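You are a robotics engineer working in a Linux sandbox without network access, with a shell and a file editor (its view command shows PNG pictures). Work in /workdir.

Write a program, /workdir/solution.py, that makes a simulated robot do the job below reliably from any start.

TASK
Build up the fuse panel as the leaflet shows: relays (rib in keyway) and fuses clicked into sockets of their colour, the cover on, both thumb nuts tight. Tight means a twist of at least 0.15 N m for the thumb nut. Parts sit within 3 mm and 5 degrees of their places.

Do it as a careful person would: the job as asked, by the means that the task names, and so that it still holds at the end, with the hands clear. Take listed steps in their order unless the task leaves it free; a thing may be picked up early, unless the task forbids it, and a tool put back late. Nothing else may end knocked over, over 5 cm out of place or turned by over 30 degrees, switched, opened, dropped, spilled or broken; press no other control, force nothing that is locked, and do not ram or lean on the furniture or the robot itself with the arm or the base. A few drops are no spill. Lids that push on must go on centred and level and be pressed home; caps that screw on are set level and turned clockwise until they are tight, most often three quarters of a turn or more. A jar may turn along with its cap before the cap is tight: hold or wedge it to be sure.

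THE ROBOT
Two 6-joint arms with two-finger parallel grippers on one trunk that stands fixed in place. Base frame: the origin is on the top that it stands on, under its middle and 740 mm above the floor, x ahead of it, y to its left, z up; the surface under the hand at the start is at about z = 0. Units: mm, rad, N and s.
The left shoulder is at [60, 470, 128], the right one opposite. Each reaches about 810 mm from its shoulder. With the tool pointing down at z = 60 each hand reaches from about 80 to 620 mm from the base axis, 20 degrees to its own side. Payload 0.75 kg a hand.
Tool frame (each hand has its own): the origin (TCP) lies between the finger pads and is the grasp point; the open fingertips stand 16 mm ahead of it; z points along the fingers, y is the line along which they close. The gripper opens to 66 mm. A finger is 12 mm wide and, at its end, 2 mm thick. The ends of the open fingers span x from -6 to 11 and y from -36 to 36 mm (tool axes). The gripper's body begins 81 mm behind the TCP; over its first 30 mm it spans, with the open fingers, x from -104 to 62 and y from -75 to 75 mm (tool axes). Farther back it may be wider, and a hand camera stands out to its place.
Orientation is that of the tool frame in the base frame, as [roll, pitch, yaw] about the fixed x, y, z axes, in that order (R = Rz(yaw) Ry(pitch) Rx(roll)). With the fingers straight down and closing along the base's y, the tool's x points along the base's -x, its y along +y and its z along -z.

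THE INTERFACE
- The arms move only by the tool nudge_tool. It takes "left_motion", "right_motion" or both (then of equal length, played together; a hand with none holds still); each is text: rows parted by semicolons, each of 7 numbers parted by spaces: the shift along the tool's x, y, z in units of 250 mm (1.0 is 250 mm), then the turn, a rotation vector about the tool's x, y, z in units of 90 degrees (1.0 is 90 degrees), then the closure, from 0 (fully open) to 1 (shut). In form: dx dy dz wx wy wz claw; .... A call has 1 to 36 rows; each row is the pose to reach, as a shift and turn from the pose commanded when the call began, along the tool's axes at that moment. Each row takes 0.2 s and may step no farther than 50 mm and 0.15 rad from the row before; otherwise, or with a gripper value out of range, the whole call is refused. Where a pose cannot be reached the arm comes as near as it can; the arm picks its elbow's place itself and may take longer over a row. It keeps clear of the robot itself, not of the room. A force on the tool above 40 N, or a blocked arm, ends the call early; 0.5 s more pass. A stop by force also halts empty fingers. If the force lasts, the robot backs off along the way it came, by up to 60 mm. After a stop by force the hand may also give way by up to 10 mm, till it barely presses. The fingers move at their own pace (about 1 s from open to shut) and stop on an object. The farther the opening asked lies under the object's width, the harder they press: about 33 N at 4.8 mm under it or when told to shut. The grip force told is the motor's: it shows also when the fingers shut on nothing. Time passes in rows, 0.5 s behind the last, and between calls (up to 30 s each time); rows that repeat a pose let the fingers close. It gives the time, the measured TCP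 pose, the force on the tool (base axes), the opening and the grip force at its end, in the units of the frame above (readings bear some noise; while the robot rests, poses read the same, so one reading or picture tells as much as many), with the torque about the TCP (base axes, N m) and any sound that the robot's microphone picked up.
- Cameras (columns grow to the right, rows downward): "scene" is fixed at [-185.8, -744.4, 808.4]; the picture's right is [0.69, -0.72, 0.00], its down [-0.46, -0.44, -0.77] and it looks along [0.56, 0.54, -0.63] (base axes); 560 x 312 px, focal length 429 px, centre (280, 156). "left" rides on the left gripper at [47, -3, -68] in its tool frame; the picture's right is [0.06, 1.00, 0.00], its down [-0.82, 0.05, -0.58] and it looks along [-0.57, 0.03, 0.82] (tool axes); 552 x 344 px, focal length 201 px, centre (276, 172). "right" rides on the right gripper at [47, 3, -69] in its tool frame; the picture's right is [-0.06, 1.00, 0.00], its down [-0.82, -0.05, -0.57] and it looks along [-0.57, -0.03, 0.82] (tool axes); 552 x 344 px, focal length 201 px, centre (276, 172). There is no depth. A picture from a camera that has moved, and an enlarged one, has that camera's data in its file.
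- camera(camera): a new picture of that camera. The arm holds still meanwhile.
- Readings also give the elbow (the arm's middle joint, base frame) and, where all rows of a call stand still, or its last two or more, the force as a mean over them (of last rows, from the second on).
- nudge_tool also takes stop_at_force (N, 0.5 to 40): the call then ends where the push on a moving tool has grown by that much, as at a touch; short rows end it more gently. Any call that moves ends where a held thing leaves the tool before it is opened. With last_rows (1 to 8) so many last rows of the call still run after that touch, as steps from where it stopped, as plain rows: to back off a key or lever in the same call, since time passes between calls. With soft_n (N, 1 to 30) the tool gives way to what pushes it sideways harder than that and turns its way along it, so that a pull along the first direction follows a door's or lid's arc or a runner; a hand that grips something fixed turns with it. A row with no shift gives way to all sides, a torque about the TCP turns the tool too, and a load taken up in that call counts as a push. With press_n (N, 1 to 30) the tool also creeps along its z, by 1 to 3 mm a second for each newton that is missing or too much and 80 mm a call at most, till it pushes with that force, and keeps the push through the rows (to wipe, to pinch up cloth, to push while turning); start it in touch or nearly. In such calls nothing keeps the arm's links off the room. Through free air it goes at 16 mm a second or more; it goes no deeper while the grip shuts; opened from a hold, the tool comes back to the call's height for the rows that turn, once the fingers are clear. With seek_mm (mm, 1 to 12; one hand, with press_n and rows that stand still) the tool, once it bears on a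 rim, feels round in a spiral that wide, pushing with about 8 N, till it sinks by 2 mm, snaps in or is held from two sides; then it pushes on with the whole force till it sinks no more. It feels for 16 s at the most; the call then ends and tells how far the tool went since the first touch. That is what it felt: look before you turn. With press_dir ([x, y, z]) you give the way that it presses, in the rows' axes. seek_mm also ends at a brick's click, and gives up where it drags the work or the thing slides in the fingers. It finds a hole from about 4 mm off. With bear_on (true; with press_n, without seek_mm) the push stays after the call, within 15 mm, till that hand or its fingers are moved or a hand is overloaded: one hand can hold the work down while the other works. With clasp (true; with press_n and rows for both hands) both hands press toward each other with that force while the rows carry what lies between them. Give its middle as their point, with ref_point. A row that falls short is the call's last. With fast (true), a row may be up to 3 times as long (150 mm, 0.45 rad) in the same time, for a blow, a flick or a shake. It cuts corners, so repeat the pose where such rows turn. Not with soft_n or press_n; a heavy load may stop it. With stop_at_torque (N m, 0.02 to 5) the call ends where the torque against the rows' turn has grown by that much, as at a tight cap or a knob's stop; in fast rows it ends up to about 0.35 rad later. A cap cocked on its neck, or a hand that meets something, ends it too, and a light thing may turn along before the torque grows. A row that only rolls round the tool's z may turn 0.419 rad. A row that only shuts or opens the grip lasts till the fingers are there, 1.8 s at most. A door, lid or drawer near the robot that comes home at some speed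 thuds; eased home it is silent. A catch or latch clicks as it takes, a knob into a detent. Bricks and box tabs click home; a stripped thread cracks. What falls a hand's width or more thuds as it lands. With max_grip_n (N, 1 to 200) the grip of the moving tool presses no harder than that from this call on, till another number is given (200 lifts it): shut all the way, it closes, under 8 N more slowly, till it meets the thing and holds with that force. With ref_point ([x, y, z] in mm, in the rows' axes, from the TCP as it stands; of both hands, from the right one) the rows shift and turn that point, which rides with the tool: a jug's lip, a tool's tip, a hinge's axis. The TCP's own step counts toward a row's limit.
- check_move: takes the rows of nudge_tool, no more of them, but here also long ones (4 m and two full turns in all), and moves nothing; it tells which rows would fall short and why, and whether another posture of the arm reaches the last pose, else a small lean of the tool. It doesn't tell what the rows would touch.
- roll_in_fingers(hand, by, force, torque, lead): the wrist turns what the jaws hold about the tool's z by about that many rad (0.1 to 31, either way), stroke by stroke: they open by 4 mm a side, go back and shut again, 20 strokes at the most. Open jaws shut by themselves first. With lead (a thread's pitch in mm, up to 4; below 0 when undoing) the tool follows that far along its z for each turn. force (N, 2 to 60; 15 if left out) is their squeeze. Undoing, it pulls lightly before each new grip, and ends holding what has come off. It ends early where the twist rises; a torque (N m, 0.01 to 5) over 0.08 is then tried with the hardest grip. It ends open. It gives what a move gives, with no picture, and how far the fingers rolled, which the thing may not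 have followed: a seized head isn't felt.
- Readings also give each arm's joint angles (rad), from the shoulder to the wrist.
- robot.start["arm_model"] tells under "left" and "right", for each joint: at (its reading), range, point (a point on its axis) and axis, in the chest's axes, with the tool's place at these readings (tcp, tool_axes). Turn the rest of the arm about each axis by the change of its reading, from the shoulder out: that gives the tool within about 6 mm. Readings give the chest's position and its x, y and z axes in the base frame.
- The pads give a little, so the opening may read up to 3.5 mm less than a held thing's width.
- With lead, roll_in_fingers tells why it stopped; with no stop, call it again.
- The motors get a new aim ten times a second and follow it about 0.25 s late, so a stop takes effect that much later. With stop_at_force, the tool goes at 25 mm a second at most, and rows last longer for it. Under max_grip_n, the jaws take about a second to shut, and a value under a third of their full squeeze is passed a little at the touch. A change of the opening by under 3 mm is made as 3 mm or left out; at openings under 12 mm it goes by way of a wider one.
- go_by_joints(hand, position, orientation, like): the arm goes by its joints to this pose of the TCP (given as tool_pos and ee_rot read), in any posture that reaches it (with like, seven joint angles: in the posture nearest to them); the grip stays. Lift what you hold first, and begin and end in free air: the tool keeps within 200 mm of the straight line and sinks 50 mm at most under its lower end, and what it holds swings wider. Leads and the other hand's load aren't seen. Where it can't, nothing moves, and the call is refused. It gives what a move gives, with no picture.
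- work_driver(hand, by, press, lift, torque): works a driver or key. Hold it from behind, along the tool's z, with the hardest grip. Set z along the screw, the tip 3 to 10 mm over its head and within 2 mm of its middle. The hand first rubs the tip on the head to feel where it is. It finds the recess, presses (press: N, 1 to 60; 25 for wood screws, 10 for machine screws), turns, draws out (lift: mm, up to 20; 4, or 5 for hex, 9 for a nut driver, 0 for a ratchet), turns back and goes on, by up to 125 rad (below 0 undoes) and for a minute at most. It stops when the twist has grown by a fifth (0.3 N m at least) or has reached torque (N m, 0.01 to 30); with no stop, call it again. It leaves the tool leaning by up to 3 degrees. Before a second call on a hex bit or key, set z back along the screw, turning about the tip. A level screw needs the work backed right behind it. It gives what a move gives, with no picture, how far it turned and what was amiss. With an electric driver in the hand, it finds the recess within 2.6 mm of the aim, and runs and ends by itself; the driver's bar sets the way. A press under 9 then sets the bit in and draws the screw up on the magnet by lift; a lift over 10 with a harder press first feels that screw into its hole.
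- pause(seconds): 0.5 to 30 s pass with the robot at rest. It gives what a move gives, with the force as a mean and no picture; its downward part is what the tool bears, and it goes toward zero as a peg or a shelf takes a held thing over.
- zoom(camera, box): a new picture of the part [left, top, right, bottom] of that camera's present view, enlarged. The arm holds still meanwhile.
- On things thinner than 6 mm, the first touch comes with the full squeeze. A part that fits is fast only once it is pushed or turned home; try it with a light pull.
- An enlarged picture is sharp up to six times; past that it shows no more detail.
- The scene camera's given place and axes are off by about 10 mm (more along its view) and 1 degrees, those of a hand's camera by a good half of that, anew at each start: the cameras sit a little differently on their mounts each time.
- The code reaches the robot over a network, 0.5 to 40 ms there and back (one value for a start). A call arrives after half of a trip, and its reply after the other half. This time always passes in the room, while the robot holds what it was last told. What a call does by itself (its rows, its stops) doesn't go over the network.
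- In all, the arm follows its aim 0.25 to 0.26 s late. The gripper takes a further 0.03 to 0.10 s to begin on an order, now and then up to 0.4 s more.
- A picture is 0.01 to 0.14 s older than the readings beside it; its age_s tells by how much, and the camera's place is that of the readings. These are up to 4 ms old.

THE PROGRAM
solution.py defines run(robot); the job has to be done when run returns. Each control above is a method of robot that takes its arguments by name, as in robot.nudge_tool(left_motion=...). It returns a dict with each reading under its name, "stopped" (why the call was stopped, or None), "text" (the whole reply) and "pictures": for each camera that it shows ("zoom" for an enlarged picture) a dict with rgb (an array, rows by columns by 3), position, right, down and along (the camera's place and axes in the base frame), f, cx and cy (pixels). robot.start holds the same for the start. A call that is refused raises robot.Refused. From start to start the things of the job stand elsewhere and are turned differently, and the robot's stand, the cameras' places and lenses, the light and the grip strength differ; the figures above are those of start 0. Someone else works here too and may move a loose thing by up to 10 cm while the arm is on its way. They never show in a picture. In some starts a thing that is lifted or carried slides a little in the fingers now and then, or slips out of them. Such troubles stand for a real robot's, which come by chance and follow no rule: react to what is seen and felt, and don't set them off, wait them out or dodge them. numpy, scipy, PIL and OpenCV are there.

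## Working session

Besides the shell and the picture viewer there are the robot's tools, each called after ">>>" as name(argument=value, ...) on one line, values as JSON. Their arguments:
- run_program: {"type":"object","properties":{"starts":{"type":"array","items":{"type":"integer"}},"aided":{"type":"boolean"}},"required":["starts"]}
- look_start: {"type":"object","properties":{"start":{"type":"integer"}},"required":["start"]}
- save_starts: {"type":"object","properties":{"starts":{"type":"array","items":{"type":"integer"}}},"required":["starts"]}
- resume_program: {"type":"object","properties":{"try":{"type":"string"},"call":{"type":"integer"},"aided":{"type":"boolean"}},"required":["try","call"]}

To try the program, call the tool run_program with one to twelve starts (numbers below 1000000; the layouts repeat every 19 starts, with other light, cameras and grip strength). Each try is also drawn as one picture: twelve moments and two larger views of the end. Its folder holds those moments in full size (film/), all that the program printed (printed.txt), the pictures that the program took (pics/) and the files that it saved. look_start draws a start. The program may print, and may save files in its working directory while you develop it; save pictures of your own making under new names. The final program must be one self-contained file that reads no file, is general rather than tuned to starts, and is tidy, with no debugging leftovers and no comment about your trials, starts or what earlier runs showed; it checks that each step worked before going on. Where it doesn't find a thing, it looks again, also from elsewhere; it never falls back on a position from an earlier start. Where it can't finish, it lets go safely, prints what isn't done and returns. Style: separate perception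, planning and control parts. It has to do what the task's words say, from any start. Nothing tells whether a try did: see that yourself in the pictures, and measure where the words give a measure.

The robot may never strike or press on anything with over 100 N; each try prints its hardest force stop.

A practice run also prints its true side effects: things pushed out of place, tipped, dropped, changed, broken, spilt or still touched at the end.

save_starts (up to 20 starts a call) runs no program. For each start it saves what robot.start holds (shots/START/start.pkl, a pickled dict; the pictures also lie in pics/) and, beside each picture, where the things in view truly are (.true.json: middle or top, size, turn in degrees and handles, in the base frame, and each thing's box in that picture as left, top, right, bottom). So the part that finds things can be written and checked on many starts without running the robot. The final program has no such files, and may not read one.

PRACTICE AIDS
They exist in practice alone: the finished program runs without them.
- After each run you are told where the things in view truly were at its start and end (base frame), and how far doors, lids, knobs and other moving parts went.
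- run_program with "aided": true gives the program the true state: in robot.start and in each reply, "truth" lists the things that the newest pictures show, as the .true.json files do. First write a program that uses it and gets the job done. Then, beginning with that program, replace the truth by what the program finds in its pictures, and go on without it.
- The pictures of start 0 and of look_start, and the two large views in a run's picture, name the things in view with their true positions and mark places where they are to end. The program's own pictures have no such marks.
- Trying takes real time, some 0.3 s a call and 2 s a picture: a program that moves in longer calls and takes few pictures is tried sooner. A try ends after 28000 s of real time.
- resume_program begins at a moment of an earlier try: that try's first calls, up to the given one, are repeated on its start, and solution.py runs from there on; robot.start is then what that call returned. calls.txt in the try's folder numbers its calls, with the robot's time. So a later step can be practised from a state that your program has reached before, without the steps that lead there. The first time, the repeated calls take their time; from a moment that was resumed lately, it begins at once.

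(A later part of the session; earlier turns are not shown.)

```bash
cd /workdir; cat src/0*.py 2>/dev/null; cat src/1_geometry.py src/2_shapes.py
```

```text
"""Builds up the fuse panel: relays, fuses, cover and thumb nuts.

The file has five parts: geometry, the shapes of the things, control of one arm,
perception, planning, and the job that ties them together. Units: mm, rad, N.
"""
import copy
import functools
import itertools

import cv2
import numpy as np
from scipy.optimize import least_squares
from scipy.spatial.transform import Rotation


# ======================================================================================
# Geometry and kinematics
# ======================================================================================

X, Y, Z = np.eye(3)
DOWN = np.diag([-1.0, 1.0, -1.0])
deg = np.radians


def rot(axis, angle):
    return cv2.Rodrigues(np.asarray(axis, float) * angle)[0]


def frame(R=None, p=None):
    T = np.eye(4)
    if R is not None:
        T[:3, :3] = R
    if p is not None:
        T[:3, 3] = p
    return T


def inv(T):
    return frame(T[:3, :3].T, -T[:3, :3].T @ T[:3, 3])


def apply(T, points):
    return np.asarray(points) @ T[:3, :3].T + T[:3, 3]


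def shifted(T, by):
    return frame(T[:3, :3], T[:3, 3] + by)


def twist(v):
    """Pose from a shift and a rotation vector."""
    return frame(rot(v[3:], 1.0), v[:3])


def rotvec(R):
    return Rotation.from_matrix(R).as_rotvec()


def untwist(T):
    return np.r_[T[:3, 3], rotvec(T[:3, :3])]


def between(A, B, share):
    turn = rotvec(A[:3, :3].T @ B[:3, :3])
    return frame(A[:3, :3] @ rot(turn, share), A[:3, 3] + share * (B[:3, 3] - A[:3, 3]))


def norm(v):
    return np.linalg.norm(v, axis=-1)


def gap(A, B):
    """Distance and angle between two poses."""
    cosine = (np.trace(A[:3, :3].T @ B[:3, :3]) - 1) / 2
    return norm(A[:3, 3] - B[:3, 3]), np.arccos(np.clip(cosine, -1, 1))


class Chain:
    """Kinematics of one arm: waist, shoulder, elbow, forearm roll, wrist pitch, wrist roll."""

    UPPER, BEND, FORE, HAND = 305.9, 0.196, 300.0, 199.75
    LOW = np.array([-2.9, -1.7, 0.36, -2.9, 0.2, -2.93])
    HIGH = np.array([2.9, 1.17, 2.65, 2.9, 2.1, 2.93])

    def __init__(self, shoulder):
        self.shoulder = np.array(shoulder, float)

    def links(self, q):
        """A point on each joint's axis, the axes, and the tool's pose."""
        waist = rot(Z, q[0])
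        elbow = self.shoulder + waist @ rot(Y, q[1] + self.BEND)[:, 2] * self.UPPER
        fore = waist @ rot(Y, q[1] + q[2])
        wrist = elbow + fore[:, 2] * self.FORE
        rolled = fore @ rot(Z, q[3])
        R = rolled @ rot(Y, q[4]) @ rot(Z, q[5])
        points = np.array([self.shoulder, self.shoulder, elbow, wrist, wrist, wrist])
        axes = np.array([Z, waist[:, 1], waist[:, 1], fore[:, 2], rolled[:, 1], R[:, 2]])
        return points, axes, frame(R, wrist + R[:, 2] * self.HAND)

    def tool(self, q):
        return self.links(q)[2]

    def jacobian(self, q):
        points, axes, T = self.links(q)
        return np.c_[np.cross(axes, T[:3, 3] - points), axes].T

    def joints(self, T):
        """The elbow-up solution; a pose out of reach gives a stretched arm."""
        w = T[:3, 3] - T[:3, 2] * self.HAND - self.shoulder
        a, b = self.UPPER, self.FORE
        elbow = np.arccos(np.clip((w @ w - a * a - b * b) / (2 * a * b), -1, 1))
        upper = np.arctan2(np.hypot(w[0], w[1]), w[2]) - np.arctan2(b * np.sin(elbow), a + b * np.cos(elbow))
        waist = np.arctan2(w[1], w[0])
        M = (rot(Z, waist) @ rot(Y, upper + elbow)).T @ T[:3, :3]
        return np.array([waist, upper - self.BEND, elbow + self.BEND, np.arctan2(M[1, 2], M[0, 2]),
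                         np.arccos(np.clip(M[2, 2], -1, 1)), np.arctan2(M[2, 1], -M[2, 0])])

    def slack(self, q):
        """How far the nearest joint is from the end of its usable range."""
        return min((q - self.LOW).min(), (self.HIGH - q).min())


# ======================================================================================
# Shapes of the things
# ======================================================================================

# The panel's frame lies in the middle of its top face, x toward the relays, y to the left.
PANEL_HEIGHT = 34.0
PANEL_HALF = np.array([74.0, 135.0])
STUDS = np.array([[0.0, -124.6, 0.0], [0.0, 124.6, 0.0]])
POST_HEIGHT, STUD_HEIGHT = 30.0, 42.0

# Rows in the leaflet's order: kind, x of the sockets, x of the labels, pitch, label size, colours.
ROWS = (
    ("relay", 41.3, 16.83, 44.4, (11.22, 38.3), ("blue", "white", "purple", "white", "blue")),
    ("fuse", -10.4, -23.84, 37.0, (10.3, 31.5), ("blue", "orange", "yellow", "red", "yellow", "green")),
    ("fuse", -48.5, -61.96, 37.0, (10.3, 31.5), ("green", "red", "green", "yellow", "blue", "orange")),
)

# Shares of red, green and blue of the table top and of grey things in a balanced picture.
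TABLE_SHARES, GREY_SHARES = np.float32([0.29, 0.395, 0.315]), np.float32([0.33, 0.35, 0.32])
# Hue (degrees), the saturation from which a pixel counts, and the tolerance of the hue (degrees).
HUES = {"blue": (-107, 0.11, 20), "purple": (-66, 0.07, 20), "yellow": (81, 0.13, 15), "orange": (53, 0.14, 13),
        "red": (29, 0.16, 13), "green": (171, 0.15, 25)}


class Box:
    def __init__(self, low, high, pose=np.eye(4)):
        low, high = np.array(low, float), np.array(high, float)
        self.pose = pose @ frame(p=(low + high) / 2)
        self.half = (high - low) / 2

    def at(self, pose):
        return Box(-self.half, self.half, pose @ self.pose)

    def corners(self, grown=0.0):
        return apply(self.pose, np.array(list(itertools.product((-1, 1), repeat=3))) * (self.half + grown))

    def beside(self, point):
        """How far a point lies outside the box, seen from above; negative within."""
        return (abs(apply(inv(self.pose), point)) - self.half)[:2].max()

    def skin(self, step):
        """Points all over the surface."""
        axes = [np.linspace(-h, h, int(np.ceil(2 * h / step)) + 1) for h in self.half]
        points = np.stack(np.meshgrid(*axes), -1).reshape(-1, 3)
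        return apply(self.pose, points[(abs(points) >= self.half - 1e-6).any(1)])


def bevelled(size, bevel):
    """Corners of a box with broken edges."""
    corners = np.array(list(itertools.product((-1, 1), repeat=3)))
    return np.vstack([corners * (np.array(size) / 2 - bevel * (1 - axis)) for axis in np.eye(3)])


def cylinder(radius, low, high):
    turn = np.arange(24) * np.pi / 12
    return np.array([[radius * np.cos(a), radius * np.sin(a), z] for z in (low, high) for a in turn])


class Kind:
    """The shape of a kind of thing: a convex body around its frame's origin, and trimmings on it.

    trimmings are (box, look, outward direction); rests are (turn, height, usual) for each way it can lie;
    the thing looks the same again after a turn of `period` about its own z. boxes enclose all of it.
    """

    def __init__(self, name, body, trimmings, rests, period, boxes=None):
        self.name, self.body, self.trimmings, self.rests, self.period = name, body, trimmings, rests, period
        self.size = np.ptp(body, axis=0)
        self.boxes = [Box(body.min(0), body.max(0))] + [box for box, _, _ in trimmings]
        self.radius = max(norm(box.corners()).max() for box in self.boxes)
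        self.boxes = boxes or self.boxes


RACK_HEIGHT = 21.0
UP, OVER = np.eye(3), rot(X, np.pi)

# A part's z points away from its blades; a relay's x points to its rib.
FUSE = Kind("fuse", bevelled((9, 29, 21), 0.9),
            [(Box((-0.5, y - 4.2, -23.5), (0.5, y + 4.2, -10.5)), "metal", -Z) for y in (-8.2, 8.2)],
            [(rot(Y, np.pi / 2), 4.5, True), (rot(X, np.pi / 2), 14.5, False), (OVER, 10.5, False), (UP, 23.5, False)],
            np.pi)
RELAY = Kind("relay", bevelled((28, 28, 24), 0.6),
             [(Box((-8, -8.5, -24), (9, 8.5, -12)), "metal", -Z), (Box((14, -2, -12), (17, 2, 11)), "dark", X)],
             [(rot(X, np.pi / 2), 14, True), (rot(X, -np.pi / 2), 14, True), (rot(Y, -np.pi / 2), 14, False),
              (rot(Y, np.pi / 2), 16, False), (OVER, 12, False), (UP, 24, False)], 2 * np.pi)
NUT = Kind("thumb nut", cylinder(12, -8, 8), [], [(UP, 8, True), (rot(X, np.pi / 2), 12, False)], deg(15))

# The cover is clear: its frame lies in its dark handle, y along it.
COVER = Kind("cover", bevelled((12, 60, 20), 1.0), [], [(UP, 47, True)], np.pi,
             [Box((-6, -30, -10), (6, 30, 10)), Box((-79, -140, -47), (79, 140, -10))])

# Things that only stand in the way. The leaflet is a tent.
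RACKS = [Kind("rack", bevelled((*size, RACK_HEIGHT), 0), [], [(UP, RACK_HEIGHT / 2, True)], np.pi)
         for size in ((168, 120), (260, 48))]
LEAFLET = Kind("leaflet", np.array([[x, y, z] for x, z in ((-95, 0), (95, 0), (0, 282)) for y in (-210, 210)]),
               [], [(UP, 0, True)], np.pi,
               [Box((0, -210, 0), (60, 210, 298), frame(rot(Z, turn) @ rot(Y, 0.325), rot(Z, turn) @ [-95, 0, 0]))
                for turn in (0, np.pi)])
KINDS = {"fuse": FUSE, "relay": RELAY}


class Thing:
    def __init__(self, kind, colour, pose, score=0.0):
        self.kind, self.colour, self.pose, self.score = kind, colour, pose, score
        self.checked = False

    @property
    def place(self):
        return self.pose[:3, 3]

    def boxes(self):
        return [box.at(self.pose) for box in self.kind.boxes]

    def hulls(self, grown=0.0):
        """The corners of convex solids that together cover what the thing hides."""
        if self.kind is LEAFLET:
            return [apply(self.pose, LEAFLET.body + grown * np.sign(LEAFLET.body))]
        return [box.corners(grown) for box in self.boxes()]

    def __str__(self):
        return f"{self.colour} {self.kind.name}"


class Socket:
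    def __init__(self, row, index):
        kind, x, label_x, pitch, label_size, colours = ROWS[row]
        self.kind, self.row, self.index, self.colour = KINDS[kind], row, index, colours[index]
        y = (index - (len(colours) - 1) / 2) * pitch
        self.place = np.array([x, y, 0.0])
        self.label = np.array([label_x, y, 0.0])
        self.label_half = np.array(label_size) / 2
        self.filled = False

    def suits(self, thing):
        return thing.kind is self.kind and thing.colour == self.colour

    def label_box(self, panel):
        return Box((*-self.label_half, 0), (*self.label_half, 0), panel @ frame(p=self.label))

    def seats(self, panel):
        """The poses in which a part sits in this socket."""
        turns = (np.pi,) if self.kind is RELAY else (np.pi, 0)
        return [panel @ frame(rot(Z, turn), self.place + self.kind.size[2] / 2 * Z) for turn in turns]

    def __str__(self):
        return f"{self.colour} {self.kind.name} in row {self.row + 1}, place {self.index + 1}"


def all_sockets():
    return [Socket(row, index) for row in range(len(ROWS)) for index in range(len(ROWS[row][-1]))]


def finger_sections(width):
    """Corners of one finger's cross-sections, from the tip back, in the tool's frame."""
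    sections = []
    for back in (0, 3, 6, 10, 14, 19, 25, 32, 40, 50, 60, 71, 84, 97):
        low, high = max(-2.5 - 0.42 * back, -29), min(8.5 + 0.21 * back, 29)
        inner, outer = width / 2 + 0.1 * back, width / 2 + min(2.2 + 0.42 * back, 38)
        sections.append([[x, y, 16 - back] for x in (low, (low + high) / 2, high) for y in (inner, outer)])
    return np.array(sections)


HAND_BODY = (Box((-22, -75, -110), (22, 75, -81)), Box((35, -12, -105), (65, 12, -80)),
             Box((-110, -22, -150), (-55, 22, -98)), Box((-55, -38, -200), (35, 38, -110)))
HAND_SKIN = np.vstack([box.skin(16) for box in HAND_BODY])


@functools.lru_cache(maxsize=256)
def hand_points(width, load=None):
    """Points on the gripper and on the box it carries, each with the room it should keep from other things."""
    finger = finger_sections(width).reshape(-1, 3)
    points = np.vstack([finger, finger * [1, -1, 1], HAND_SKIN] + ([] if load is None else [load.skin(20)]))
    return points, np.clip((16 - points[:, 2]) * 0.04, 0, 4)


WIRES = Box((74, -17, -PANEL_HEIGHT), (116, 17, -4))
PANEL_BOXES = [Box((-74, -135, -PANEL_HEIGHT), (74, 135, 4.5)), WIRES]
PANEL_BOXES += [Box((-7, -7, 0), (7, 7, POST_HEIGHT), frame(p=stud)) for stud in STUDS]
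PANEL_BOXES += [Box((-3.5, -3.5, 0), (3.5, 3.5, STUD_HEIGHT), frame(p=stud)) for stud in STUDS]
PANEL_BOXES += [Box((-13, -12, -PANEL_HEIGHT), (13, 12, 12 - PANEL_HEIGHT), frame(p=[0, y, 0])) for y in (-146, 146)]


def robot_boxes():
    """The camera mast at the origin and the arms' bases."""
    boxes = [Box((-28, -28, 0), (28, 28, 700), frame(rot(Y, deg(-20)), [0, 0, 60]))]
    for x, y, radius, height in ((0, 0, 51, 75), *((60, y, *size) for y in (-470, 470) for size in ((108, 25), (72, 160)))):
        side = 0.42 * radius
        boxes += [Box((-radius, -side, 0), (radius, side, height), frame(rot(Z, turn), [x, y, 0])) for turn in deg([0, 45, 90, 135])]
    return boxes
```

```bash
cd /workdir; cat src/3_control.py
```

```text
# ======================================================================================
# Control
# ======================================================================================

class Trouble(Exception):
    """A step did not work out; the caller may look again and retry."""


class Arm:
    """One arm with its gripper and camera.

    Poses and joint angles are true ones: readings plus the calibrated offsets. The motors
    are aimed beyond the wanted angles to make up for sag and friction.
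    """

    STIFFNESS = np.array([43.0, 265.0, 227.0, 78.0, 37.0, 10.4])
    CLOSE_ENOUGH = np.array([0.7, 0.8, 1.0, 2.0, 2.0, 4.0]) / 1000
    FULL_WIDTH = 66.0

    def __init__(self, robot, side):
        self.robot, self.side = robot, side
        self.sign = 1 if side == "left" else -1
        self.reading = robot.start
        self.chain = Chain(np.array(self.reading["chest position"]) + [60, self.sign * 470, 0])
        self.home = np.array([self.sign * 0.25, -0.55, 1.75, 0.0, 1.7, 0.0])
        self.offsets = np.zeros(6)
        self.mount_error = np.zeros(6)
        self.mount = inv(self.read_pose()) @ camera_frame(robot.start["pictures"][side])
        self.gains = table_gains(robot.start["pictures"][side]["rgb"])
        self.lens = View(robot.start["pictures"][side], np.eye(4), self.gains)
        self.aim = self.read_joints()
        self.aim_known = False
        self.closure = 0.0
        self.heard = []
        self.held_width = 0.0

    # ---- readings

    def read_pose(self):
        R = Rotation.from_euler("xyz", self.reading[self.side + "_ee_rot"]).as_matrix()
        return frame(R, self.reading[self.side + "_tool_pos"])

    def read_joints(self):
        signs = [-self.sign, 1, 1, -self.sign, 1, -self.sign]
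        told = np.delete(self.reading[self.side + "_joint angles"], 2) * signs
        return (told + self.chain.joints(self.read_pose())) / 2

    @property
    def q(self):
        return self.read_joints() + self.offsets

    @property
    def pose(self):
        return self.chain.tool(self.q)

    @property
    def width(self):
        return self.reading[self.side + "_width"]

    @property
    def force(self):
        return np.array(self.reading[self.side + "_wrist_force"])

    def camera_pose(self, q):
        return self.chain.tool(q) @ self.mount @ twist(self.mount_error)

    def note(self, reply):
        self.reading = reply
        if reply.get("heard"):
            self.heard.append(str(reply["heard"]))

    def wait(self, seconds=0.5):
        self.note(self.robot.pause(seconds=seconds))

    # ---- rows

    def play(self, q):
        """Per joint: the aim's lead that balances the arm's weight, and the friction's dead band."""
        lever = abs(np.sin(q[1] + self.chain.BEND)) * 5.2 + 3.4
        tilt = np.sin(q[3]) * np.sin(q[4]) * np.sin(q[1] + q[2])
        centre = np.array([0, -2.3 * lever, -9, 4 * tilt, 0, 0])
        band = np.array([2.5, 3.5 + lever, 7, 3, 3, 2])
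        return centre / 1000, band / 1000

    def resync(self):
        """Give the motors an absolute aim where the arm stands, so that rows start from a known pose."""
        q = self.read_joints()
        self.aim = q + self.play(q)[0]
        T = self.chain.tool(self.aim)
        self.reading = self.robot.go_by_joints(
            hand=self.side, position=T[:3, 3].tolist(), like=self.reading[self.side + "_joint angles"],
            orientation=Rotation.from_matrix(T[:3, :3]).as_euler("xyz").tolist())
        self.aim_known = True

    def send(self, aims, **options):
        """Play one row for each aim (joint angles as read). False if the robot ended the move early."""
        for first in range(0, len(aims), 36):
            batch = aims[first:first + 36]
            back = inv(self.chain.tool(self.aim))
            rows = [untwist(back @ self.chain.tool(q)) / ([250] * 3 + [np.pi / 2] * 3) for q in batch]
            text = ";".join(" ".join(f"{v:.6f}" for v in (*row, self.closure)) for row in rows)
            self.note(self.robot.nudge_tool(**{self.side + "_motion": text}, **options))
            self.aim = batch[-1]
            short = self.reading["stopped"] or "as far as" in self.reading["text"]
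            if short:
                q = self.read_joints()
                self.aim, self.aim_known = q + self.play(q)[0], False
            if self.width < self.held_width - 5:
                self.held_width = 0.0
                raise Trouble("a thing slipped from the fingers")
            if short:
                return False
        return True

    def spread(self, aims, pace):
        """Fill in aims so that no row is longer than pace (mm) or turns too far."""
        rows, last = [], self.aim
        for q in aims:
            count = 1
            while True:
                steps = [last + (q - last) * k / count for k in range(count + 1)]
                poses = [self.chain.tool(s) for s in steps]
                worst = max(max(d / pace, a / min(0.14, pace / 100)) for d, a in map(gap, poses, poses[1:]))
                if worst <= 1:
                    break
                count = max(count + 1, int(count * worst))
            rows += steps[1:]
            last = q
        return rows

    # ---- moves

    def follow(self, path, pace=45.0):
        """Go through true joint angles, leading each joint by its play."""
        aims, last = [], self.q
        for q in path:
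            centre, band = self.play(q)
            aims.append(q - self.offsets + centre + band * np.clip((q - last) / 0.002, -1, 1))
            last = q
        return self.send(self.spread(aims, pace))

    def line(self, goal, pace=20.0):
        """Go straight to a pose."""
        start = self.pose
        length, angle = gap(start, goal)
        count = int(max(length / min(pace, 12), angle / 0.06)) + 1
        return self.follow([self.chain.joints(between(start, goal, (k + 1) / count)) for k in range(count)], pace)

    def correct(self, goal, gain=0.7):
        """One step of closed-loop control toward a nearby pose."""
        now = self.read_joints()
        error = self.chain.joints(goal) - self.q
        centre, band = self.play(now)
        way, lead = np.sign(error), self.aim - now
        edge = centre + way * band * 0.8
        lead = np.where(way * (lead - edge) > 0, lead, edge)
        aim = np.where(abs(error) > self.CLOSE_ENOUGH, now + lead + gain * error, self.aim)
        return self.send(self.spread([aim], 8.0))

    def settle(self, goal, within=0.8, tries=8):
        """Come to rest at a nearby pose in free air, giving up at a touch; returns the distance left."""
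        for _ in range(tries):
            distance, angle = gap(self.pose, goal)
            if distance < within and angle < deg(within) or self.force[2] > 9 or norm(self.force) > 16:
                break
            self.correct(goal)
        return gap(self.pose, goal)[0]

    def press(self, at, force, pace=4.0):
        """Aim so that the tool, held up at the pose `at`, pushes with the given force vector."""
        q = self.chain.joints(at)
        torque = self.chain.jacobian(q)[:3].T @ np.asarray(force, float) / 1000
        return self.send(self.spread([q - self.offsets + self.play(q)[0] + torque / self.STIFFNESS], pace))

    def relax(self):
        self.press(self.pose, np.zeros(3))

    def grip(self, width):
        """Open or shut the fingers to a width; zero squeezes."""
        self.closure, self.held_width = float(np.clip(1 - width / self.FULL_WIDTH, 0, 1)), 0.0
        self.send([self.aim] * 2)

    def grasp(self):
        """Shut the fingers on a thing; from now on every move checks that it is still there."""
        self.grip(0)
        self.held_width = self.width if self.width > 5 else 0.0
        return self.held_width

    # ---- camera

    def picture(self, box):
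        picture = self.robot.zoom(camera=self.side, box=[float(v) for v in box])["pictures"]["zoom"]
        read = self.chain.joints(camera_frame(picture) @ inv(self.mount))
        view = View(picture, self.camera_pose(read + self.offsets), self.gains)
        view.arm, view.read, view.tool, view.width = self, read, self.chain.tool(read + self.offsets), self.width
        return view

    def view(self, points=None, margin=0.0, hide_fingers=True):
        """A picture of the hand camera, enlarged to the given points plus a margin (mm) if there are any."""
        if points is None:
            view = self.picture([0, 0, *self.lens.size])
        else:
            view = self.picture(self.lens.box_around(apply(inv(self.camera_pose(self.q)), points), margin))
        if hide_fingers:
            view.hide_fingers()
        return view

    def panorama(self):
        """Two enlarged pictures that cover the clear upper half of the camera's view."""
        width, height = self.lens.size / 2
        views = [self.picture([left, 0, left + width, height]) for left in (0.1 * width, 0.9 * width)]
        for view in views:
            view.hide_fingers()
        return views
```

```bash
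cd /workdir; sed -n 1,330p src/4_perception.py
```

```text
# ======================================================================================
# Perception
# ======================================================================================

def camera_frame(picture):
    U, _, V = np.linalg.svd(np.column_stack([picture["right"], picture["down"], picture["along"]]))
    return frame(U @ V, picture["position"])


def chroma(rgb):
    return (rgb + 2) / (rgb.sum(-1, keepdims=True) + 6)


def table_gains(rgb):
    """Channel gains that give the green table top its reference hue."""
    rgb = rgb.astype(np.float32)
    shares = chroma(rgb)
    red, green, blue = np.moveaxis(shares, -1, 0)
    table = (green > red + 0.04) & (green > blue) & (red > 0.22) & (rgb.sum(-1) > 200)
    if table.sum() < 500:
        return np.ones(3, np.float32)
    return (TABLE_SHARES / np.median(shares[table], 0)).astype(np.float32)


def ramp(value, zero, one):
    return np.clip((value - zero) / (one - zero), 0, 1)


def tint(rgb):
    """Hue and saturation as the angle and the length of a complex number."""
    red, green, blue = np.moveaxis(chroma(rgb) - GREY_SHARES, -1, 0)
    return (red - green) * np.float32(0.707) + (red + green - 2 * blue) * np.complex64(0.408j)


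def greyness(rgb):
    """1 for grey or white pixels, 0 for the table top and for coloured ones."""
    t = tint(rgb)
    return ramp(-t.real, 0.04, 0.018) * ramp(abs(t), 0.09, 0.05)


def likeness(rgb, colour, vivid=1.0):
    """How well each pixel matches a colour, from 0 to 1; with vivid below 1, paler shades count too."""
    if colour == "table":
        t = tint(rgb)
        return ramp(-t.real, 0.026, 0.042) * ramp(abs(t), 0.17, 0.13) * ramp(rgb.max(-1), 35, 55)
    if colour == "white":
        return greyness(rgb) * ramp(rgb.min(-1), 70, 120)
    if colour == "dark":
        return np.maximum(greyness(rgb) * ramp(rgb.max(-1), 135, 100), ramp(rgb.max(-1), 55, 35))
    hue, least, tolerance = HUES[colour]
    t = tint(rgb) * np.complex64(np.exp(-1j * deg(hue)))
    return (ramp(t.real, 0.65 * least * vivid, 1.35 * least * vivid) * ramp(rgb.max(-1), 20, 40)
            * ramp(abs(np.angle(t, deg=True)), tolerance + 5, tolerance - 5))


def sample(image, uv):
    uv = uv.astype(np.float32)
    return cv2.remap(image, uv[..., 0], uv[..., 1], cv2.INTER_LINEAR, borderMode=cv2.BORDER_REPLICATE)


class View:
    """A picture, balanced on the table's colour and brightness, and the pinhole camera that took it."""

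    def __init__(self, picture, pose, gains):
        self.rgb = picture["rgb"].astype(np.float32) * gains
        coarse = self.rgb[::6, ::6]
        table = likeness(coarse, "table") > 0.8
        if table.mean() > 0.05:
            self.rgb *= np.clip(160 / np.median(coarse[table][:, 1]), 0.6, 1.8)
        self.f = picture["f"]
        self.centre = np.array([picture["cx"], picture["cy"]]) - 0.5
        self.size = np.array(self.rgb.shape[1::-1])
        self.pose = pose
        self.clear = np.ones(self.rgb.shape[:2], np.float32)

    @property
    def eye(self):
        return self.pose[:3, 3]

    def depth(self, points):
        return (points - self.eye) @ self.pose[:3, 2]

    def pixels(self, points):
        local = apply(inv(self.pose), points)
        return self.centre + self.f * local[..., :2] / np.maximum(local[..., 2:], 1e-3)

    def holds(self, uv, border=0):
        return ((uv >= border) & (uv <= self.size - 1 - border)).all(-1)

    def rays(self, uv):
        slope = (np.asarray(uv, float) - self.centre) / self.f
        return np.concatenate([slope, np.ones_like(slope[..., :1])], -1) @ self.pose[:3, :3].T

    def on_level(self, uv, height):
        rays = self.rays(uv)
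        return self.eye + rays * (height - self.eye[2]) / np.minimum(rays[..., 2:], -1e-3)

    def paint(self, image, corners, value):
        """Fill the silhouette of a convex solid."""
        corners = corners[self.depth(corners) > 5]
        if len(corners) > 2:
            hull = cv2.convexHull(np.round(np.clip(self.pixels(corners), -1e4, 1e4) * 16).astype(np.int32))
            cv2.fillConvexPoly(image, hull, value, cv2.LINE_8, 4)

    def hide(self, corners):
        """Leave out of account what a convex solid covers."""
        self.paint(self.clear, corners, 0)

    def without(self, hulls):
        """A copy in which the given convex solids are hidden too."""
        view = copy.copy(self)
        view.clear = self.clear.copy()
        for corners in hulls:
            view.hide(corners)
        return view

    def hide_fingers(self):
        sections = finger_sections(self.width)
        for side, (a, b) in itertools.product((-1, 1), zip(sections, sections[1:])):
            self.hide(apply(self.tool, np.vstack([a, b]) * [1, side, 1]))

    def spotlight(self, point, radius, cell):
        """The surroundings of a point as a camera turned toward it would see them, at cell mm a pixel."""
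        spot = copy.copy(self)
        toward = (point - self.eye) / norm(point - self.eye)
        across = np.cross(self.pose[:3, 1], toward)
        across /= norm(across)
        spot.pose = frame(np.column_stack([across, np.cross(toward, across), toward]), self.eye)
        half = int(radius / cell)
        spot.f, spot.centre, spot.size = norm(point - self.eye) / cell, np.array([half, half]), np.full(2, 2 * half + 1)
        uv = self.pixels(self.eye + spot.rays(np.stack(np.meshgrid(*map(np.arange, spot.size)), -1)))
        shrink = min(int(self.f / spot.f) | 1, 9)
        spot.rgb = sample(cv2.blur(self.rgb, (shrink, shrink)), uv)
        spot.clear = sample(self.clear, uv) * self.holds(uv)
        return spot

    def shows(self, point, radius=22):
        """The share of a point's surroundings that is in the picture and not hidden."""
        return self.spotlight(point, radius, 3.0).clear.mean() if self.depth(point) > 30 else 0.0

    def box_around(self, points, margin):
        """The part of the picture, of the picture's own shape, that holds the points."""
        uv = np.atleast_2d(self.pixels(points))
        pad = margin * self.f / max(np.mean(self.depth(points)), 20)
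        low, high = np.clip(uv.min(0) - pad, 0, self.size), np.clip(uv.max(0) + pad, 0, self.size)
        span = self.size * np.clip(((high - low) / self.size).max(), 1 / 6, 1)
        corner = np.clip((low + high - span) / 2, 0, self.size - span)
        return [float(v) for v in (*corner, *(corner + span))]


# ---- fitting an outline to the edges in pictures

def find_steps(image, uv, outward, reach):
    """Along each outward normal: the offset and the height of the nearest strong fall in the image."""
    span = int(np.ceil(reach.max())) + 3
    t = np.arange(-span, span + 1.0)
    along = outward[:, None, ::-1] * [1, -1]
    line = uv[:, None] + t[None, :, None] * outward[:, None]
    profile = sum(sample(image, line + side * along) for side in (-1.2, 0, 1.2)) / 3
    fall = (profile[:, :-4] + 2 * profile[:, 1:-3] - 2 * profile[:, 3:-1] - profile[:, 4:]) / 3
    t = t[2:-2]
    peak = np.zeros(fall.shape, bool)
    peak[:, 1:-1] = (fall[:, 1:-1] >= fall[:, :-2]) & (fall[:, 1:-1] > fall[:, 2:])
    merit = fall * peak * np.exp(-0.5 * (t / reach[:, None]) ** 2) * (abs(t) <= reach[:, None])
    best, rows = np.clip(merit.argmax(1), 1, len(t) - 2), np.arange(len(uv))
    a, b, c = fall[rows, best - 1], fall[rows, best], fall[rows, best + 1]
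    offset = t[best] + np.clip(0.5 * (a - c) / np.minimum(a - 2 * b + c, -1e-6), -0.5, 0.5)
    return offset, np.where(merit[rows, best] > 0, b, 0)


def edge_planes(view, image, pose, outline, reach, least):
    """Matches outline points to edges. Gives the points, their planes through the eye, and how many were tried."""
    points, tangents, outward = outline
    placed = apply(pose, points)
    uv = view.pixels(placed)
    along = view.pixels(apply(pose, points + 0.1 * tangents)) - uv
    normal = along[:, ::-1] * [1, -1] / (norm(along)[:, None] + 1e-9)
    out = view.pixels(apply(pose, points + 0.1 * outward)) - uv
    normal *= np.where((out * normal).sum(1) < 0, -1, 1)[:, None]
    seen = view.holds(uv, 3) & (view.depth(placed) > 20) & (sample(view.clear, uv[None])[0] > 0.9)
    if not seen.any():
        return np.zeros((0, 3)), np.zeros((0, 4)), 0
    points, uv, normal = points[seen], uv[seen], normal[seen]
    offset, height = find_steps(image, uv, normal, np.clip(reach * view.f / view.depth(placed[seen]), 2, 60))
    edge = uv + offset[:, None] * normal
    planes = np.c_[normal, -((edge - view.centre) * normal).sum(1) / view.f] @ view.pose[:3, :3].T
    planes /= norm(planes)[:, None]
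    found = height > least
    return points[found], np.c_[planes, -planes @ view.eye][found], int(seen.sum())


class Fit:
    """The pose near `guess` at which an outline lies on the edges of one or more pictures.

    layers are pairs of a view and an image whose value falls outward across the outline;
    outline(view, pose) gives points, tangents and outward directions in the thing's frame;
    prior is the information that holds the pose at the guess.
    """

    def __init__(self, layers, outline, guess, reaches, prior, least):
        pose = guess.copy()
        for reach in reaches:
            found = [edge_planes(view, image, pose, outline(view, pose), reach, least) for view, image in layers]
            points, planes = np.vstack([f[0] for f in found]), np.vstack([f[1] for f in found])
            for round_ in range(4):
                miss = (apply(pose, points) * planes[:, :3]).sum(1) + planes[:, 3]
                local = planes[:, :3] @ pose[:3, :3]
                J = np.c_[local, np.cross(points, local)]
                scale = max(0.15, reach / 2 / (1 + round_))
                weight = 1 / (1 + (miss / scale) ** 2) ** 2 / max(scale, 0.3) ** 2
                self.information = (J * weight[:, None]).T @ J
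                pull = J.T @ (weight * miss) + prior @ untwist(inv(guess) @ pose)
                pose = pose @ twist(-np.linalg.solve(self.information + prior, pull))
        self.pose = pose
        self.matched = int((abs(miss) < max(0.4, 0.6 * reaches[-1])).sum())
        self.share = self.matched / max(sum(f[2] for f in found), 1)


# ---- things of a known shape

def silhouette(corners, step=1.5):
    """The outline function of a convex solid."""
    def outline(view, pose):
        ring = corners[cv2.convexHull(view.pixels(apply(pose, corners)).astype(np.float32), returnPoints=False)[:, 0]]
        rows = []
        for a, b in zip(ring, np.roll(ring, 1, 0)):
            count = int(norm(b - a) / step)
            rows += [(a + (b - a) * (k + 0.5) / count, b - a) for k in range(count)]
        points, tangents = (np.array(column) for column in zip(*rows))
        return points, tangents / norm(tangents)[:, None], (points - corners.mean(0)) / 10
    return outline


def evidence(view, colour):
    """Per pixel: how like the body's colour, metal and something dark it is, and whether it counts."""
    maps = [likeness(view.rgb, colour), greyness(view.rgb), likeness(view.rgb, "dark"), np.ones_like(view.clear)]
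    return (np.stack(maps, -1) * view.clear[..., None]).astype(np.float32)


# Rows: elsewhere, body, metal, dark trimming, around the metal, around the body.
TEMPLATE_WEIGHTS = np.float32([[0, 0, 0, 0], [1, 0, 0, -0.45], [0, 0.7, 0, -0.3], [0, 0, 1.5, -0.6],
                               [-0.3, -0.25, 0, 0], [-0.7, 0, 0, 0]])


def template(view, kind, pose, rim):
    """Per pixel, what the evidence counts if the thing is at that pose."""
    label = np.zeros(view.size[::-1], np.uint8)
    eye = apply(inv(pose), view.eye)
    front = [(eye - box.pose[:3, 3]) @ outward > -abs(box.half @ outward) for box, _, outward in kind.trimmings]
    for layer in (False, None, True):
        if layer is None:
            view.paint(label, apply(pose, kind.body), 1)
        for (box, look, _), in_front in zip(kind.trimmings, front):
            if layer is not None and in_front == layer:
                view.paint(label, apply(pose, box.corners()), 2 if look == "metal" else 3)
    brush = np.ones((2 * rim + 1,) * 2, np.uint8)
    for inside, around in ((2, 4), (1, 5)):
        label[(cv2.dilate(np.uint8(label == inside), brush) > 0) & (label == 0)] = around
    return TEMPLATE_WEIGHTS[label]


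def level_prior(pose, height, tilt):
    """Information that holds a thing at its height and level, each within the given spread."""
    up = pose[2, :3]
    prior = np.eye(6) * 1e-3
    prior[:3, :3] += np.outer(up, up) / height ** 2
    prior[3:, 3:] += (np.eye(3) - np.outer(up, up)) / tilt ** 2
    return prior


def fit_thing(views, thing, prior, reaches=(3, 1.5, 0.8)):
    layers = [(view, cv2.GaussianBlur(likeness(view.rgb, thing.colour), (0, 0), 0.8)) for view in views]
    return Fit(layers, silhouette(thing.kind.body), thing.pose, reaches, prior, 0.2)


def agreement(view, thing, cell=0.5):
    """The area (mm2) that speaks for the thing at its pose, and its share of the most there could be."""
    spot = view.spotlight(thing.place, thing.kind.radius + 5, cell)
    weights = template(spot, thing.kind, thing.pose, int(2.5 / cell))
    seen = (weights * evidence(spot, thing.colour)).sum()
    return seen * cell ** 2, seen / max(np.maximum(weights.sum(-1), 0).sum(), 1)


class Matcher:
    """Slides the templates of a kind of thing over the surroundings of a point."""

    def __init__(self, view, point, colour, kind, leeway):
        self.kind = kind
        self.wide, self.narrow = (view.spotlight(point, kind.radius + 5 + extra, 1.0) for extra in (leeway, 0))
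        self.maps = evidence(self.wide, colour)

    def match(self, pose):
        """For the thing at a pose on the line of sight: the best score, and the pose shifted there on its level."""
        scores = cv2.matchTemplate(self.maps, template(self.narrow, self.kind, pose, 3), cv2.TM_CCORR)
        _, score, _, corner = cv2.minMaxLoc(scores)
        return score, frame(pose[:3, :3], self.wide.on_level(self.narrow.centre + corner, pose[2, 3]))


def settle_on_edges(view, thing):
    """Refine the pose of a thing that rests on a level; returns the area that speaks for it."""
    spot = view.spotlight(thing.place, thing.kind.radius + 12, 0.33)
    thing.pose = fit_thing([spot], thing, level_prior(thing.pose, 0.15, 0.01), (4, 2, 1)).pose
    area, thing.score = agreement(view, thing)
    return area


def rests_along(view, point, kind, supports):
    """The ways a thing can rest on the line of sight to a point, on the table or on one of the supports."""
    uv = view.pixels(point)
    for R, height, usual in kind.rests:
        middle = view.on_level(uv, height)
        if all(support.beside(middle) > -5 for support in supports):
            yield R, middle, usual
        for support in supports:
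            sunk = kind.size[2] / 2 if R is UP else height
            middle = view.on_level(uv, support.corners()[:, 2].max() + sunk)
            if support.beside(middle) < 3:
                yield R, middle, False


def locate(view, point, colour, kinds, supports=()):
    """The thing of that colour and of one of the kinds that best explains the view near a point, or None."""
    found = []
    for kind in kinds:
        matcher = Matcher(view, point, colour, kind, 16)
        for R, middle, usual in rests_along(view, point, kind, supports):
            yaws = np.arange(0, kind.period if abs(R[2, 2]) > 0.9 else 2 * np.pi, deg(15))
            best = sorted((matcher.match(frame(rot(Z, yaw) @ R, middle)) for yaw in yaws), key=lambda one: -one[0])
```

```bash
cd /workdir; sed -n 330,610p src/4_perception.py
```

```text
            best = sorted((matcher.match(frame(rot(Z, yaw) @ R, middle)) for yaw in yaws), key=lambda one: -one[0])
            trust = 1 if usual else 0.92
            found += [(score * trust, trust, Thing(kind, colour, pose)) for score, pose in best[:3 if usual else 1]]
    rated = [(settle_on_edges(view, thing) * trust, thing) for _, trust, thing in sorted(found, key=lambda one: -one[0])[:5]]
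    return max(rated, key=lambda one: one[0], default=(0, None))[1]


def find_again(view, thing, leeway=14):
    """The thing as it shows in the view, near where it was and turned much the same."""
    matcher = Matcher(view, thing.place, thing.colour, thing.kind, leeway)
    again = Thing(thing.kind, thing.colour, matcher.match(thing.pose)[1])
    settle_on_edges(view, again)
    return again


def fit_in_hand(views, thing, grip):
    """The pose in the tool's frame at which a held thing shows, given a guess, and the share of its outline that fits.

    The views are of the same part of the picture; only what they have in common counts, which leaves out the background.
    """
    view = copy.copy(views[-1])
    view.pose = inv(view.tool) @ view.pose
    image = cv2.GaussianBlur(np.min([likeness(one.rgb, thing.colour, 0.6) for one in views], 0), (0, 0), 1.0)
    sight, closing = apply(inv(grip), view.eye), grip[1, :3]
    sight /= norm(sight)
    prior = np.diag([0.02] * 3 + [3000.0] * 3)
    prior[:3, :3] += 100 * np.outer(sight, sight)
    prior[3:, 3:] -= 2970 * np.outer(closing, closing)
    across = grip[:3, :3] @ np.cross(sight, closing)
    fits = []
    for shift, turn in itertools.product((0, 4, -4, 9, -9), deg([0, 12, -12])):
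        guess = frame(rot(Y, turn) @ grip[:3, :3], grip[:3, 3] + shift * across)
        fits.append(Fit([(view, image)], silhouette(thing.kind.body), guess, (4, 2, 1, 0.6), prior, 0.2))
        if fits[-1].share > 0.85:
            break
    best = max(fits, key=lambda fit: fit.share - gap(fit.pose, grip)[1] / 5)
    return best.pose, best.share


def blobs(view, colour, height, table):
    """Patches of a colour that could be things on the table: how good the view of each is, and its point."""
    scale = view.f / (view.eye[2] - height)
    brush = cv2.getStructuringElement(cv2.MORPH_ELLIPSE, (int(scale * (10 if colour == "white" else 6)) | 1,) * 2)
    mask = cv2.morphologyEx(np.uint8(likeness(view.rgb, colour) * view.clear > 0.5), cv2.MORPH_OPEN, brush)
    _, _, stats, centres = cv2.connectedComponentsWithStats(mask)
    for area, uv in zip(stats[1:, cv2.CC_STAT_AREA], centres[1:]):
        point = view.on_level(uv, height)
        area *= (view.depth(point) / view.f) ** 2 * view.depth(point) / norm(point - view.eye)
        if 110 < area < 4000 and cv2.pointPolygonTest(table, point[:2], True) > 12:
            steep = (view.eye[2] - height) / norm(point - view.eye)
            yield steep + view.shows(point, 30) + min(area, 500) / 2000, point


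def find_things(views, colour, kinds, table, supports=()):
    """All things of a colour and of the given kinds that the views show within the table's outline."""
    found, misses = [], []
    height = kinds[0].rests[0][1] + 4
    candidates = [(quality, point, view) for view in views for quality, point in blobs(view, colour, height, table)]
    for _, point, view in sorted(candidates, key=lambda one: -one[0]):
        for _ in range(3):
            rest = view.without([corners for thing in found for corners in thing.hulls(3)])
            spot = rest.spotlight(point, 32, 1.0)
            left = (likeness(spot.rgb, colour) * spot.clear).sum()
            known = any(norm(thing.place - point) < 25 for thing in found)
            if left < (330 if known else 100) or sum(norm(miss - point) < 15 for miss in misses) > 1:
                break
            thing = locate(rest, point, colour, kinds, supports)
            if thing is None or thing.score < 0.45 or any(norm(thing.place - other.place) < 18 for other in found):
                misses.append(point)
                break
            found.append(thing)
    return found


# ---- big things, found by where they cover the table

class Chart:
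    """What the views tell of each cell of the table top: whether one saw it bare, and how white it looked."""

    CELL, LOW, HIGH = 3.0, np.array([-60, -800]), np.array([840, 720])

    def __init__(self, views):
        axes = [np.arange(low, high, self.CELL) for low, high in zip(self.LOW, self.HIGH)]
        grid = np.stack(np.meshgrid(*axes, [0], indexing="ij"), -1)[:, :, 0]
        self.bare, self.white, count = (np.zeros(grid.shape[:2], np.float32) for _ in range(3))
        for view in views:
            uv = view.pixels(grid)
            seen = np.float32(sample(view.clear, uv) * view.holds(uv) * (view.depth(grid) > 30))
            rgb = cv2.blur(view.rgb, (3, 3))
            bare = cv2.morphologyEx(likeness(rgb, "table"), cv2.MORPH_OPEN, np.ones((7, 7)))
            self.bare = np.maximum(self.bare, seen * sample(bare, uv))
            self.white += seen * sample(likeness(rgb, "white"), uv)
            count += seen
        self.white /= np.maximum(count, 1)
        self.seen = count > 0.5

    def cells(self, points):
        """Points as columns and rows for OpenCV."""
        return np.round((points[:, 1::-1] - self.LOW[::-1]) / self.CELL).astype(np.int32)

    def points(self, cells):
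        return np.reshape(cells, (-1, 2))[:, ::-1] * self.CELL + self.LOW

    def table(self):
        """The outline of the table top."""
        bare = cv2.morphologyEx(np.uint8(self.bare > 0.6), cv2.MORPH_OPEN, np.ones((5, 5)))
        _, labels, stats, _ = cv2.connectedComponentsWithStats(bare)
        large = stats[:, cv2.CC_STAT_AREA] > 0.2 * stats[1:, cv2.CC_STAT_AREA].max()
        return np.float32(self.points(cv2.convexHull(cv2.findNonZero(np.uint8(large[labels] * bare)))))

    def search(self, kind, turns):
        """The white thing whose footprint best covers the table, with bare table around it."""
        half, best = int(kind.radius / self.CELL) + 8, (-np.inf, None)
        maps = np.dstack([self.white - self.bare, self.bare])
        maps = cv2.copyMakeBorder(maps, half, half, half, half, cv2.BORDER_CONSTANT)
        offsets = np.stack(np.mgrid[-half:half + 1, -half:half + 1], -1) * self.CELL
        for turn in turns:
            beyond = (abs(offsets @ rot(Z, turn)[:2, :2]) - kind.size[:2] / 2).max(-1)
            inside, around = (beyond < 0) & (beyond > -24), (beyond > 0) & (beyond < 15)
            weights = np.float32(np.dstack([inside / inside.sum(), around / around.sum()]))
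            _, score, _, cell = cv2.minMaxLoc(cv2.matchTemplate(maps, weights, cv2.TM_CCORR))
            if score > best[0]:
                best = score, frame(rot(Z, turn), [*self.points(cell)[0], kind.rests[0][1]])
        return Thing(kind, "white", best[1], best[0])

    def explain(self, corners):
        """Strike out the cells under a convex solid."""
        for layer in (self.white, self.seen.view(np.uint8)):
            cv2.fillConvexPoly(layer, cv2.convexHull(self.cells(corners)), 0)

    def clutter(self, table):
        """Tall boxes over the patches of the table that are covered by something unknown."""
        covered = cv2.fillConvexPoly(np.zeros(self.seen.shape, np.uint8), self.cells(table), 1)
        covered = cv2.morphologyEx(covered * self.seen * (self.bare < 0.3), cv2.MORPH_OPEN, np.ones((11, 11)))
        patches = [self.points(c) for c in cv2.findContours(covered, cv2.RETR_EXTERNAL, cv2.CHAIN_APPROX_SIMPLE)[0]]
        return [Box((*patch.min(0) - 10, 0), (*patch.max(0) + 10, 260)) for patch in patches]


def fit_footprint(views, thing):
    """The pose at which a big thing's outline parts it from the bare table."""
    skin = np.vstack([box.skin(30) for box in thing.boxes()])
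    near = [view for view in views if (view.holds(view.pixels(skin)) & (view.depth(skin) > 30)).any()]
    layers = [(view, cv2.GaussianBlur(1 - likeness(view.rgb, "table"), (0, 0), 1.0)) for view in near]
    if not layers:
        return thing.pose
    prior = level_prior(thing.pose, 0.01, 1e-4) + np.diag([0.3, 0.3, 0, 0, 0, 3e4])
    return Fit(layers, silhouette(thing.kind.body, 6), thing.pose, (8, 5, 3), prior, 0.3).pose


# ---- the panel

def label_outline():
    rows = []
    for socket in all_sockets():
        a, b = socket.label_half
        for side in (-1, 1):
            rows += [(socket.label + [side * a, u * b, 0], Y, side * X) for u in np.linspace(-0.85, 0.85, 8)]
            rows += [(socket.label + [u * a, side * b, 0], X, side * Y) for u in np.linspace(-0.6, 0.6, 4)]
    return tuple(np.array(column) for column in zip(*rows))


LABEL_OUTLINE = label_outline()


def search_panel(view, guess, span, turns):
    """A rough pose of the panel, from the pattern of its coloured labels within span of the guess."""
    cell, sockets = 2.0, all_sockets()
    half = np.array([160, 160]) + span
    grid = np.stack(np.meshgrid(*[np.arange(-h, h + 1, cell) for h in half], [0], indexing="ij"), -1)[:, :, 0]
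    uv = view.pixels(apply(guess, grid))
    flat = sample(view.rgb, uv) * view.holds(uv)[..., None]
    maps = {}
    for colour in {socket.colour for socket in sockets}:
        patch = cv2.blur(likeness(flat, colour), (13, 4))
        maps[colour] = patch - np.maximum(np.roll(patch, 6, 0), np.roll(patch, -6, 0))
    labels, n = np.array([socket.label for socket in sockets]), int(span / cell)
    best, cells = -np.inf, None
    for turn, scale in itertools.product(turns, (0.85, 0.92, 1.0, 1.08, 1.16)):
        index = np.round((scale * (labels @ rot(Z, turn).T)[:, :2] + half) / cell).astype(int)
        score = sum(maps[s.colour][i - n:i + n + 1, j - n:j + n + 1] for (i, j), s in zip(index, sockets))
        if score.max() > best:
            best, cells = score.max(), index + np.unravel_index(score.argmax(), score.shape) - n
    model, seen = [], []
    for (i, j), socket in zip(cells, sockets):
        window = np.s_[max(i - 4, 0):i + 5, max(j - 6, 0):j + 7]
        patch = maps[socket.colour][window]
        if patch.max() > 0.2:
            weight = np.clip(patch - 0.7 * patch.max(), 0, None)[..., None]
            model.append(socket.label)
            seen.append(view.pixels(apply(guess, (weight * grid[window]).sum((0, 1)) / weight.sum())))
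    if len(model) < 6:
        return None
    model, seen = np.array(model), np.array(seen)
    size = view.depth(guess[:3, 3]) / view.f

    def miss(v):
        off = (view.pixels(apply(guess @ twist(v), model)) - seen) * size
        return np.r_[off.ravel(), v * [0.005, 0.005, 0.1, 15, 15, 3]]

    start = np.r_[(cells * cell - half - labels[:, :2]).mean(0), 0, 0, 0, 0]
    return guess @ twist(least_squares(miss, start, loss="soft_l1").x)


def fit_labels(views, guess, reaches):
    layers = [(view, np.minimum(2 * view.rgb.max(2) - view.rgb.min(2), 255)) for view in views]
    return Fit(layers, lambda view, pose: LABEL_OUTLINE, guess, reaches, np.eye(6) * 1e-4, 25)


def fingertip_outline(width):
    """The edges of both fingertips that stand out in the hand camera's picture."""
    upper, lower = np.array([8.16, width / 2 + 0.2, 16.0]), np.array([-2.0, width / 2 + 0.3, 16.07])
    outer, inner = np.array([0.207, 0.421, -1]), np.array([-0.419, 0.133, -1])
    rows = [(upper + 1.75 * Y + back * outer, outer, X) for back in range(2, 19, 2)]
    rows += [(lower + back * inner, inner, -Y) for back in range(2, 19, 2)]
    rows += [(upper + share * (lower - upper), X, -Y) for share in np.linspace(0.2, 0.8, 6)]
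    return tuple(np.vstack([column, np.array(column) * [1, -1, 1]]) for column in zip(*rows))


def fit_fingertips(view):
    """Where the tool's frame shows in a view of the open fingers."""
    outline, image = fingertip_outline(view.width), -np.sqrt(view.rgb.mean(2))
    prior = np.diag([0.003] * 3 + [1e4] * 3)
    fits = [Fit([(view, image)], lambda view, pose: outline, view.tool @ frame(p=np.array(shift)), (6, 4, 2, 1, 0.6), prior, 1.0)
            for shift in [(0, 0, 0), (-6, 0, 8), (6, 0, -8), (-10, 0, 15), (0, 7, 0), (0, -7, 0), (6, 0, 4), (-6, 0, -4)]]
    return max(fits, key=lambda fit: fit.matched)


class Calibration:
    """Solves for both arms' joint offsets and camera mounts, and the panel's place.

    It is fed with fits of the panel's labels and of the fingertips.
    """

    SPREAD = np.r_[[0.04] * 6, [7.0] * 3, [0.012] * 3]
    NOISE = np.diag(np.r_[[0.3] * 3, [0.0015] * 3] ** 2)

    def __init__(self, arms):
        self.arms, self.records = list(arms), []
        self.place, self.has_panel = np.zeros(3), False

    @property
    def panel(self):
        return frame(rot(Z, self.place[2]), [self.place[0], self.place[1], PANEL_HEIGHT])

    def add(self, arm, view, fit, of_panel=True):
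        if of_panel and not self.has_panel:
            self.place = np.r_[fit.pose[:2, 3], np.arctan2(fit.pose[1, 0], fit.pose[0, 0])]
            self.has_panel = True
        spread = 8 * np.linalg.inv(fit.information + np.eye(6) * 1e-4) + self.NOISE
        self.records.append((arm, view.read, inv(view.pose) @ fit.pose, np.linalg.inv(spread), of_panel))
        for patience in (3000, 300, 30, 12):
            self.improve(patience)

    def improve(self, patience):
        """One Gauss-Newton step; records that miss by much more than patience (chi square) count little."""
        state = np.r_[self.place, *[np.r_[arm.offsets, arm.mount_error] for arm in self.arms]]
        prior = np.r_[0, 0, 0, np.tile(self.SPREAD ** -2, len(self.arms))]
        normal, pull = np.diag(prior + 1e-9), prior * state
        for arm, read, seen, information, of_panel in self.records:
            points, axes, tool = arm.chain.links(read + arm.offsets)
            camera = tool @ arm.mount @ twist(arm.mount_error)
            target = self.panel if of_panel else tool
            miss = untwist(inv(camera @ seen) @ target)
            own, R, origin = camera[:3, :3].T, target[:3, :3], target[:3, 3]
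            J = np.zeros((len(state), 6))
            first = 3 + 12 * self.arms.index(arm)
            if of_panel:
                J[0, :3], J[1, :3], J[2, 3:] = X, Y, Z
                J[first:first + 6] = -np.c_[np.cross(axes, origin - points), axes]
            J[first + 6:first + 12] = -np.vstack([np.c_[own, 0 * own], np.c_[np.cross(own, origin - camera[:3, 3]), own]])
            J = np.c_[J[:, :3] @ R, J[:, 3:] @ R]
            weight = information / (1 + miss @ information @ miss / patience)
            normal, pull = normal + J @ weight @ J.T, pull + J @ weight @ miss
        state -= np.linalg.solve(normal, pull)
        self.place = state[:3]
        for k, arm in enumerate(self.arms):
            arm.offsets, arm.mount_error = state[3 + 12 * k:9 + 12 * k], state[9 + 12 * k:15 + 12 * k]
```

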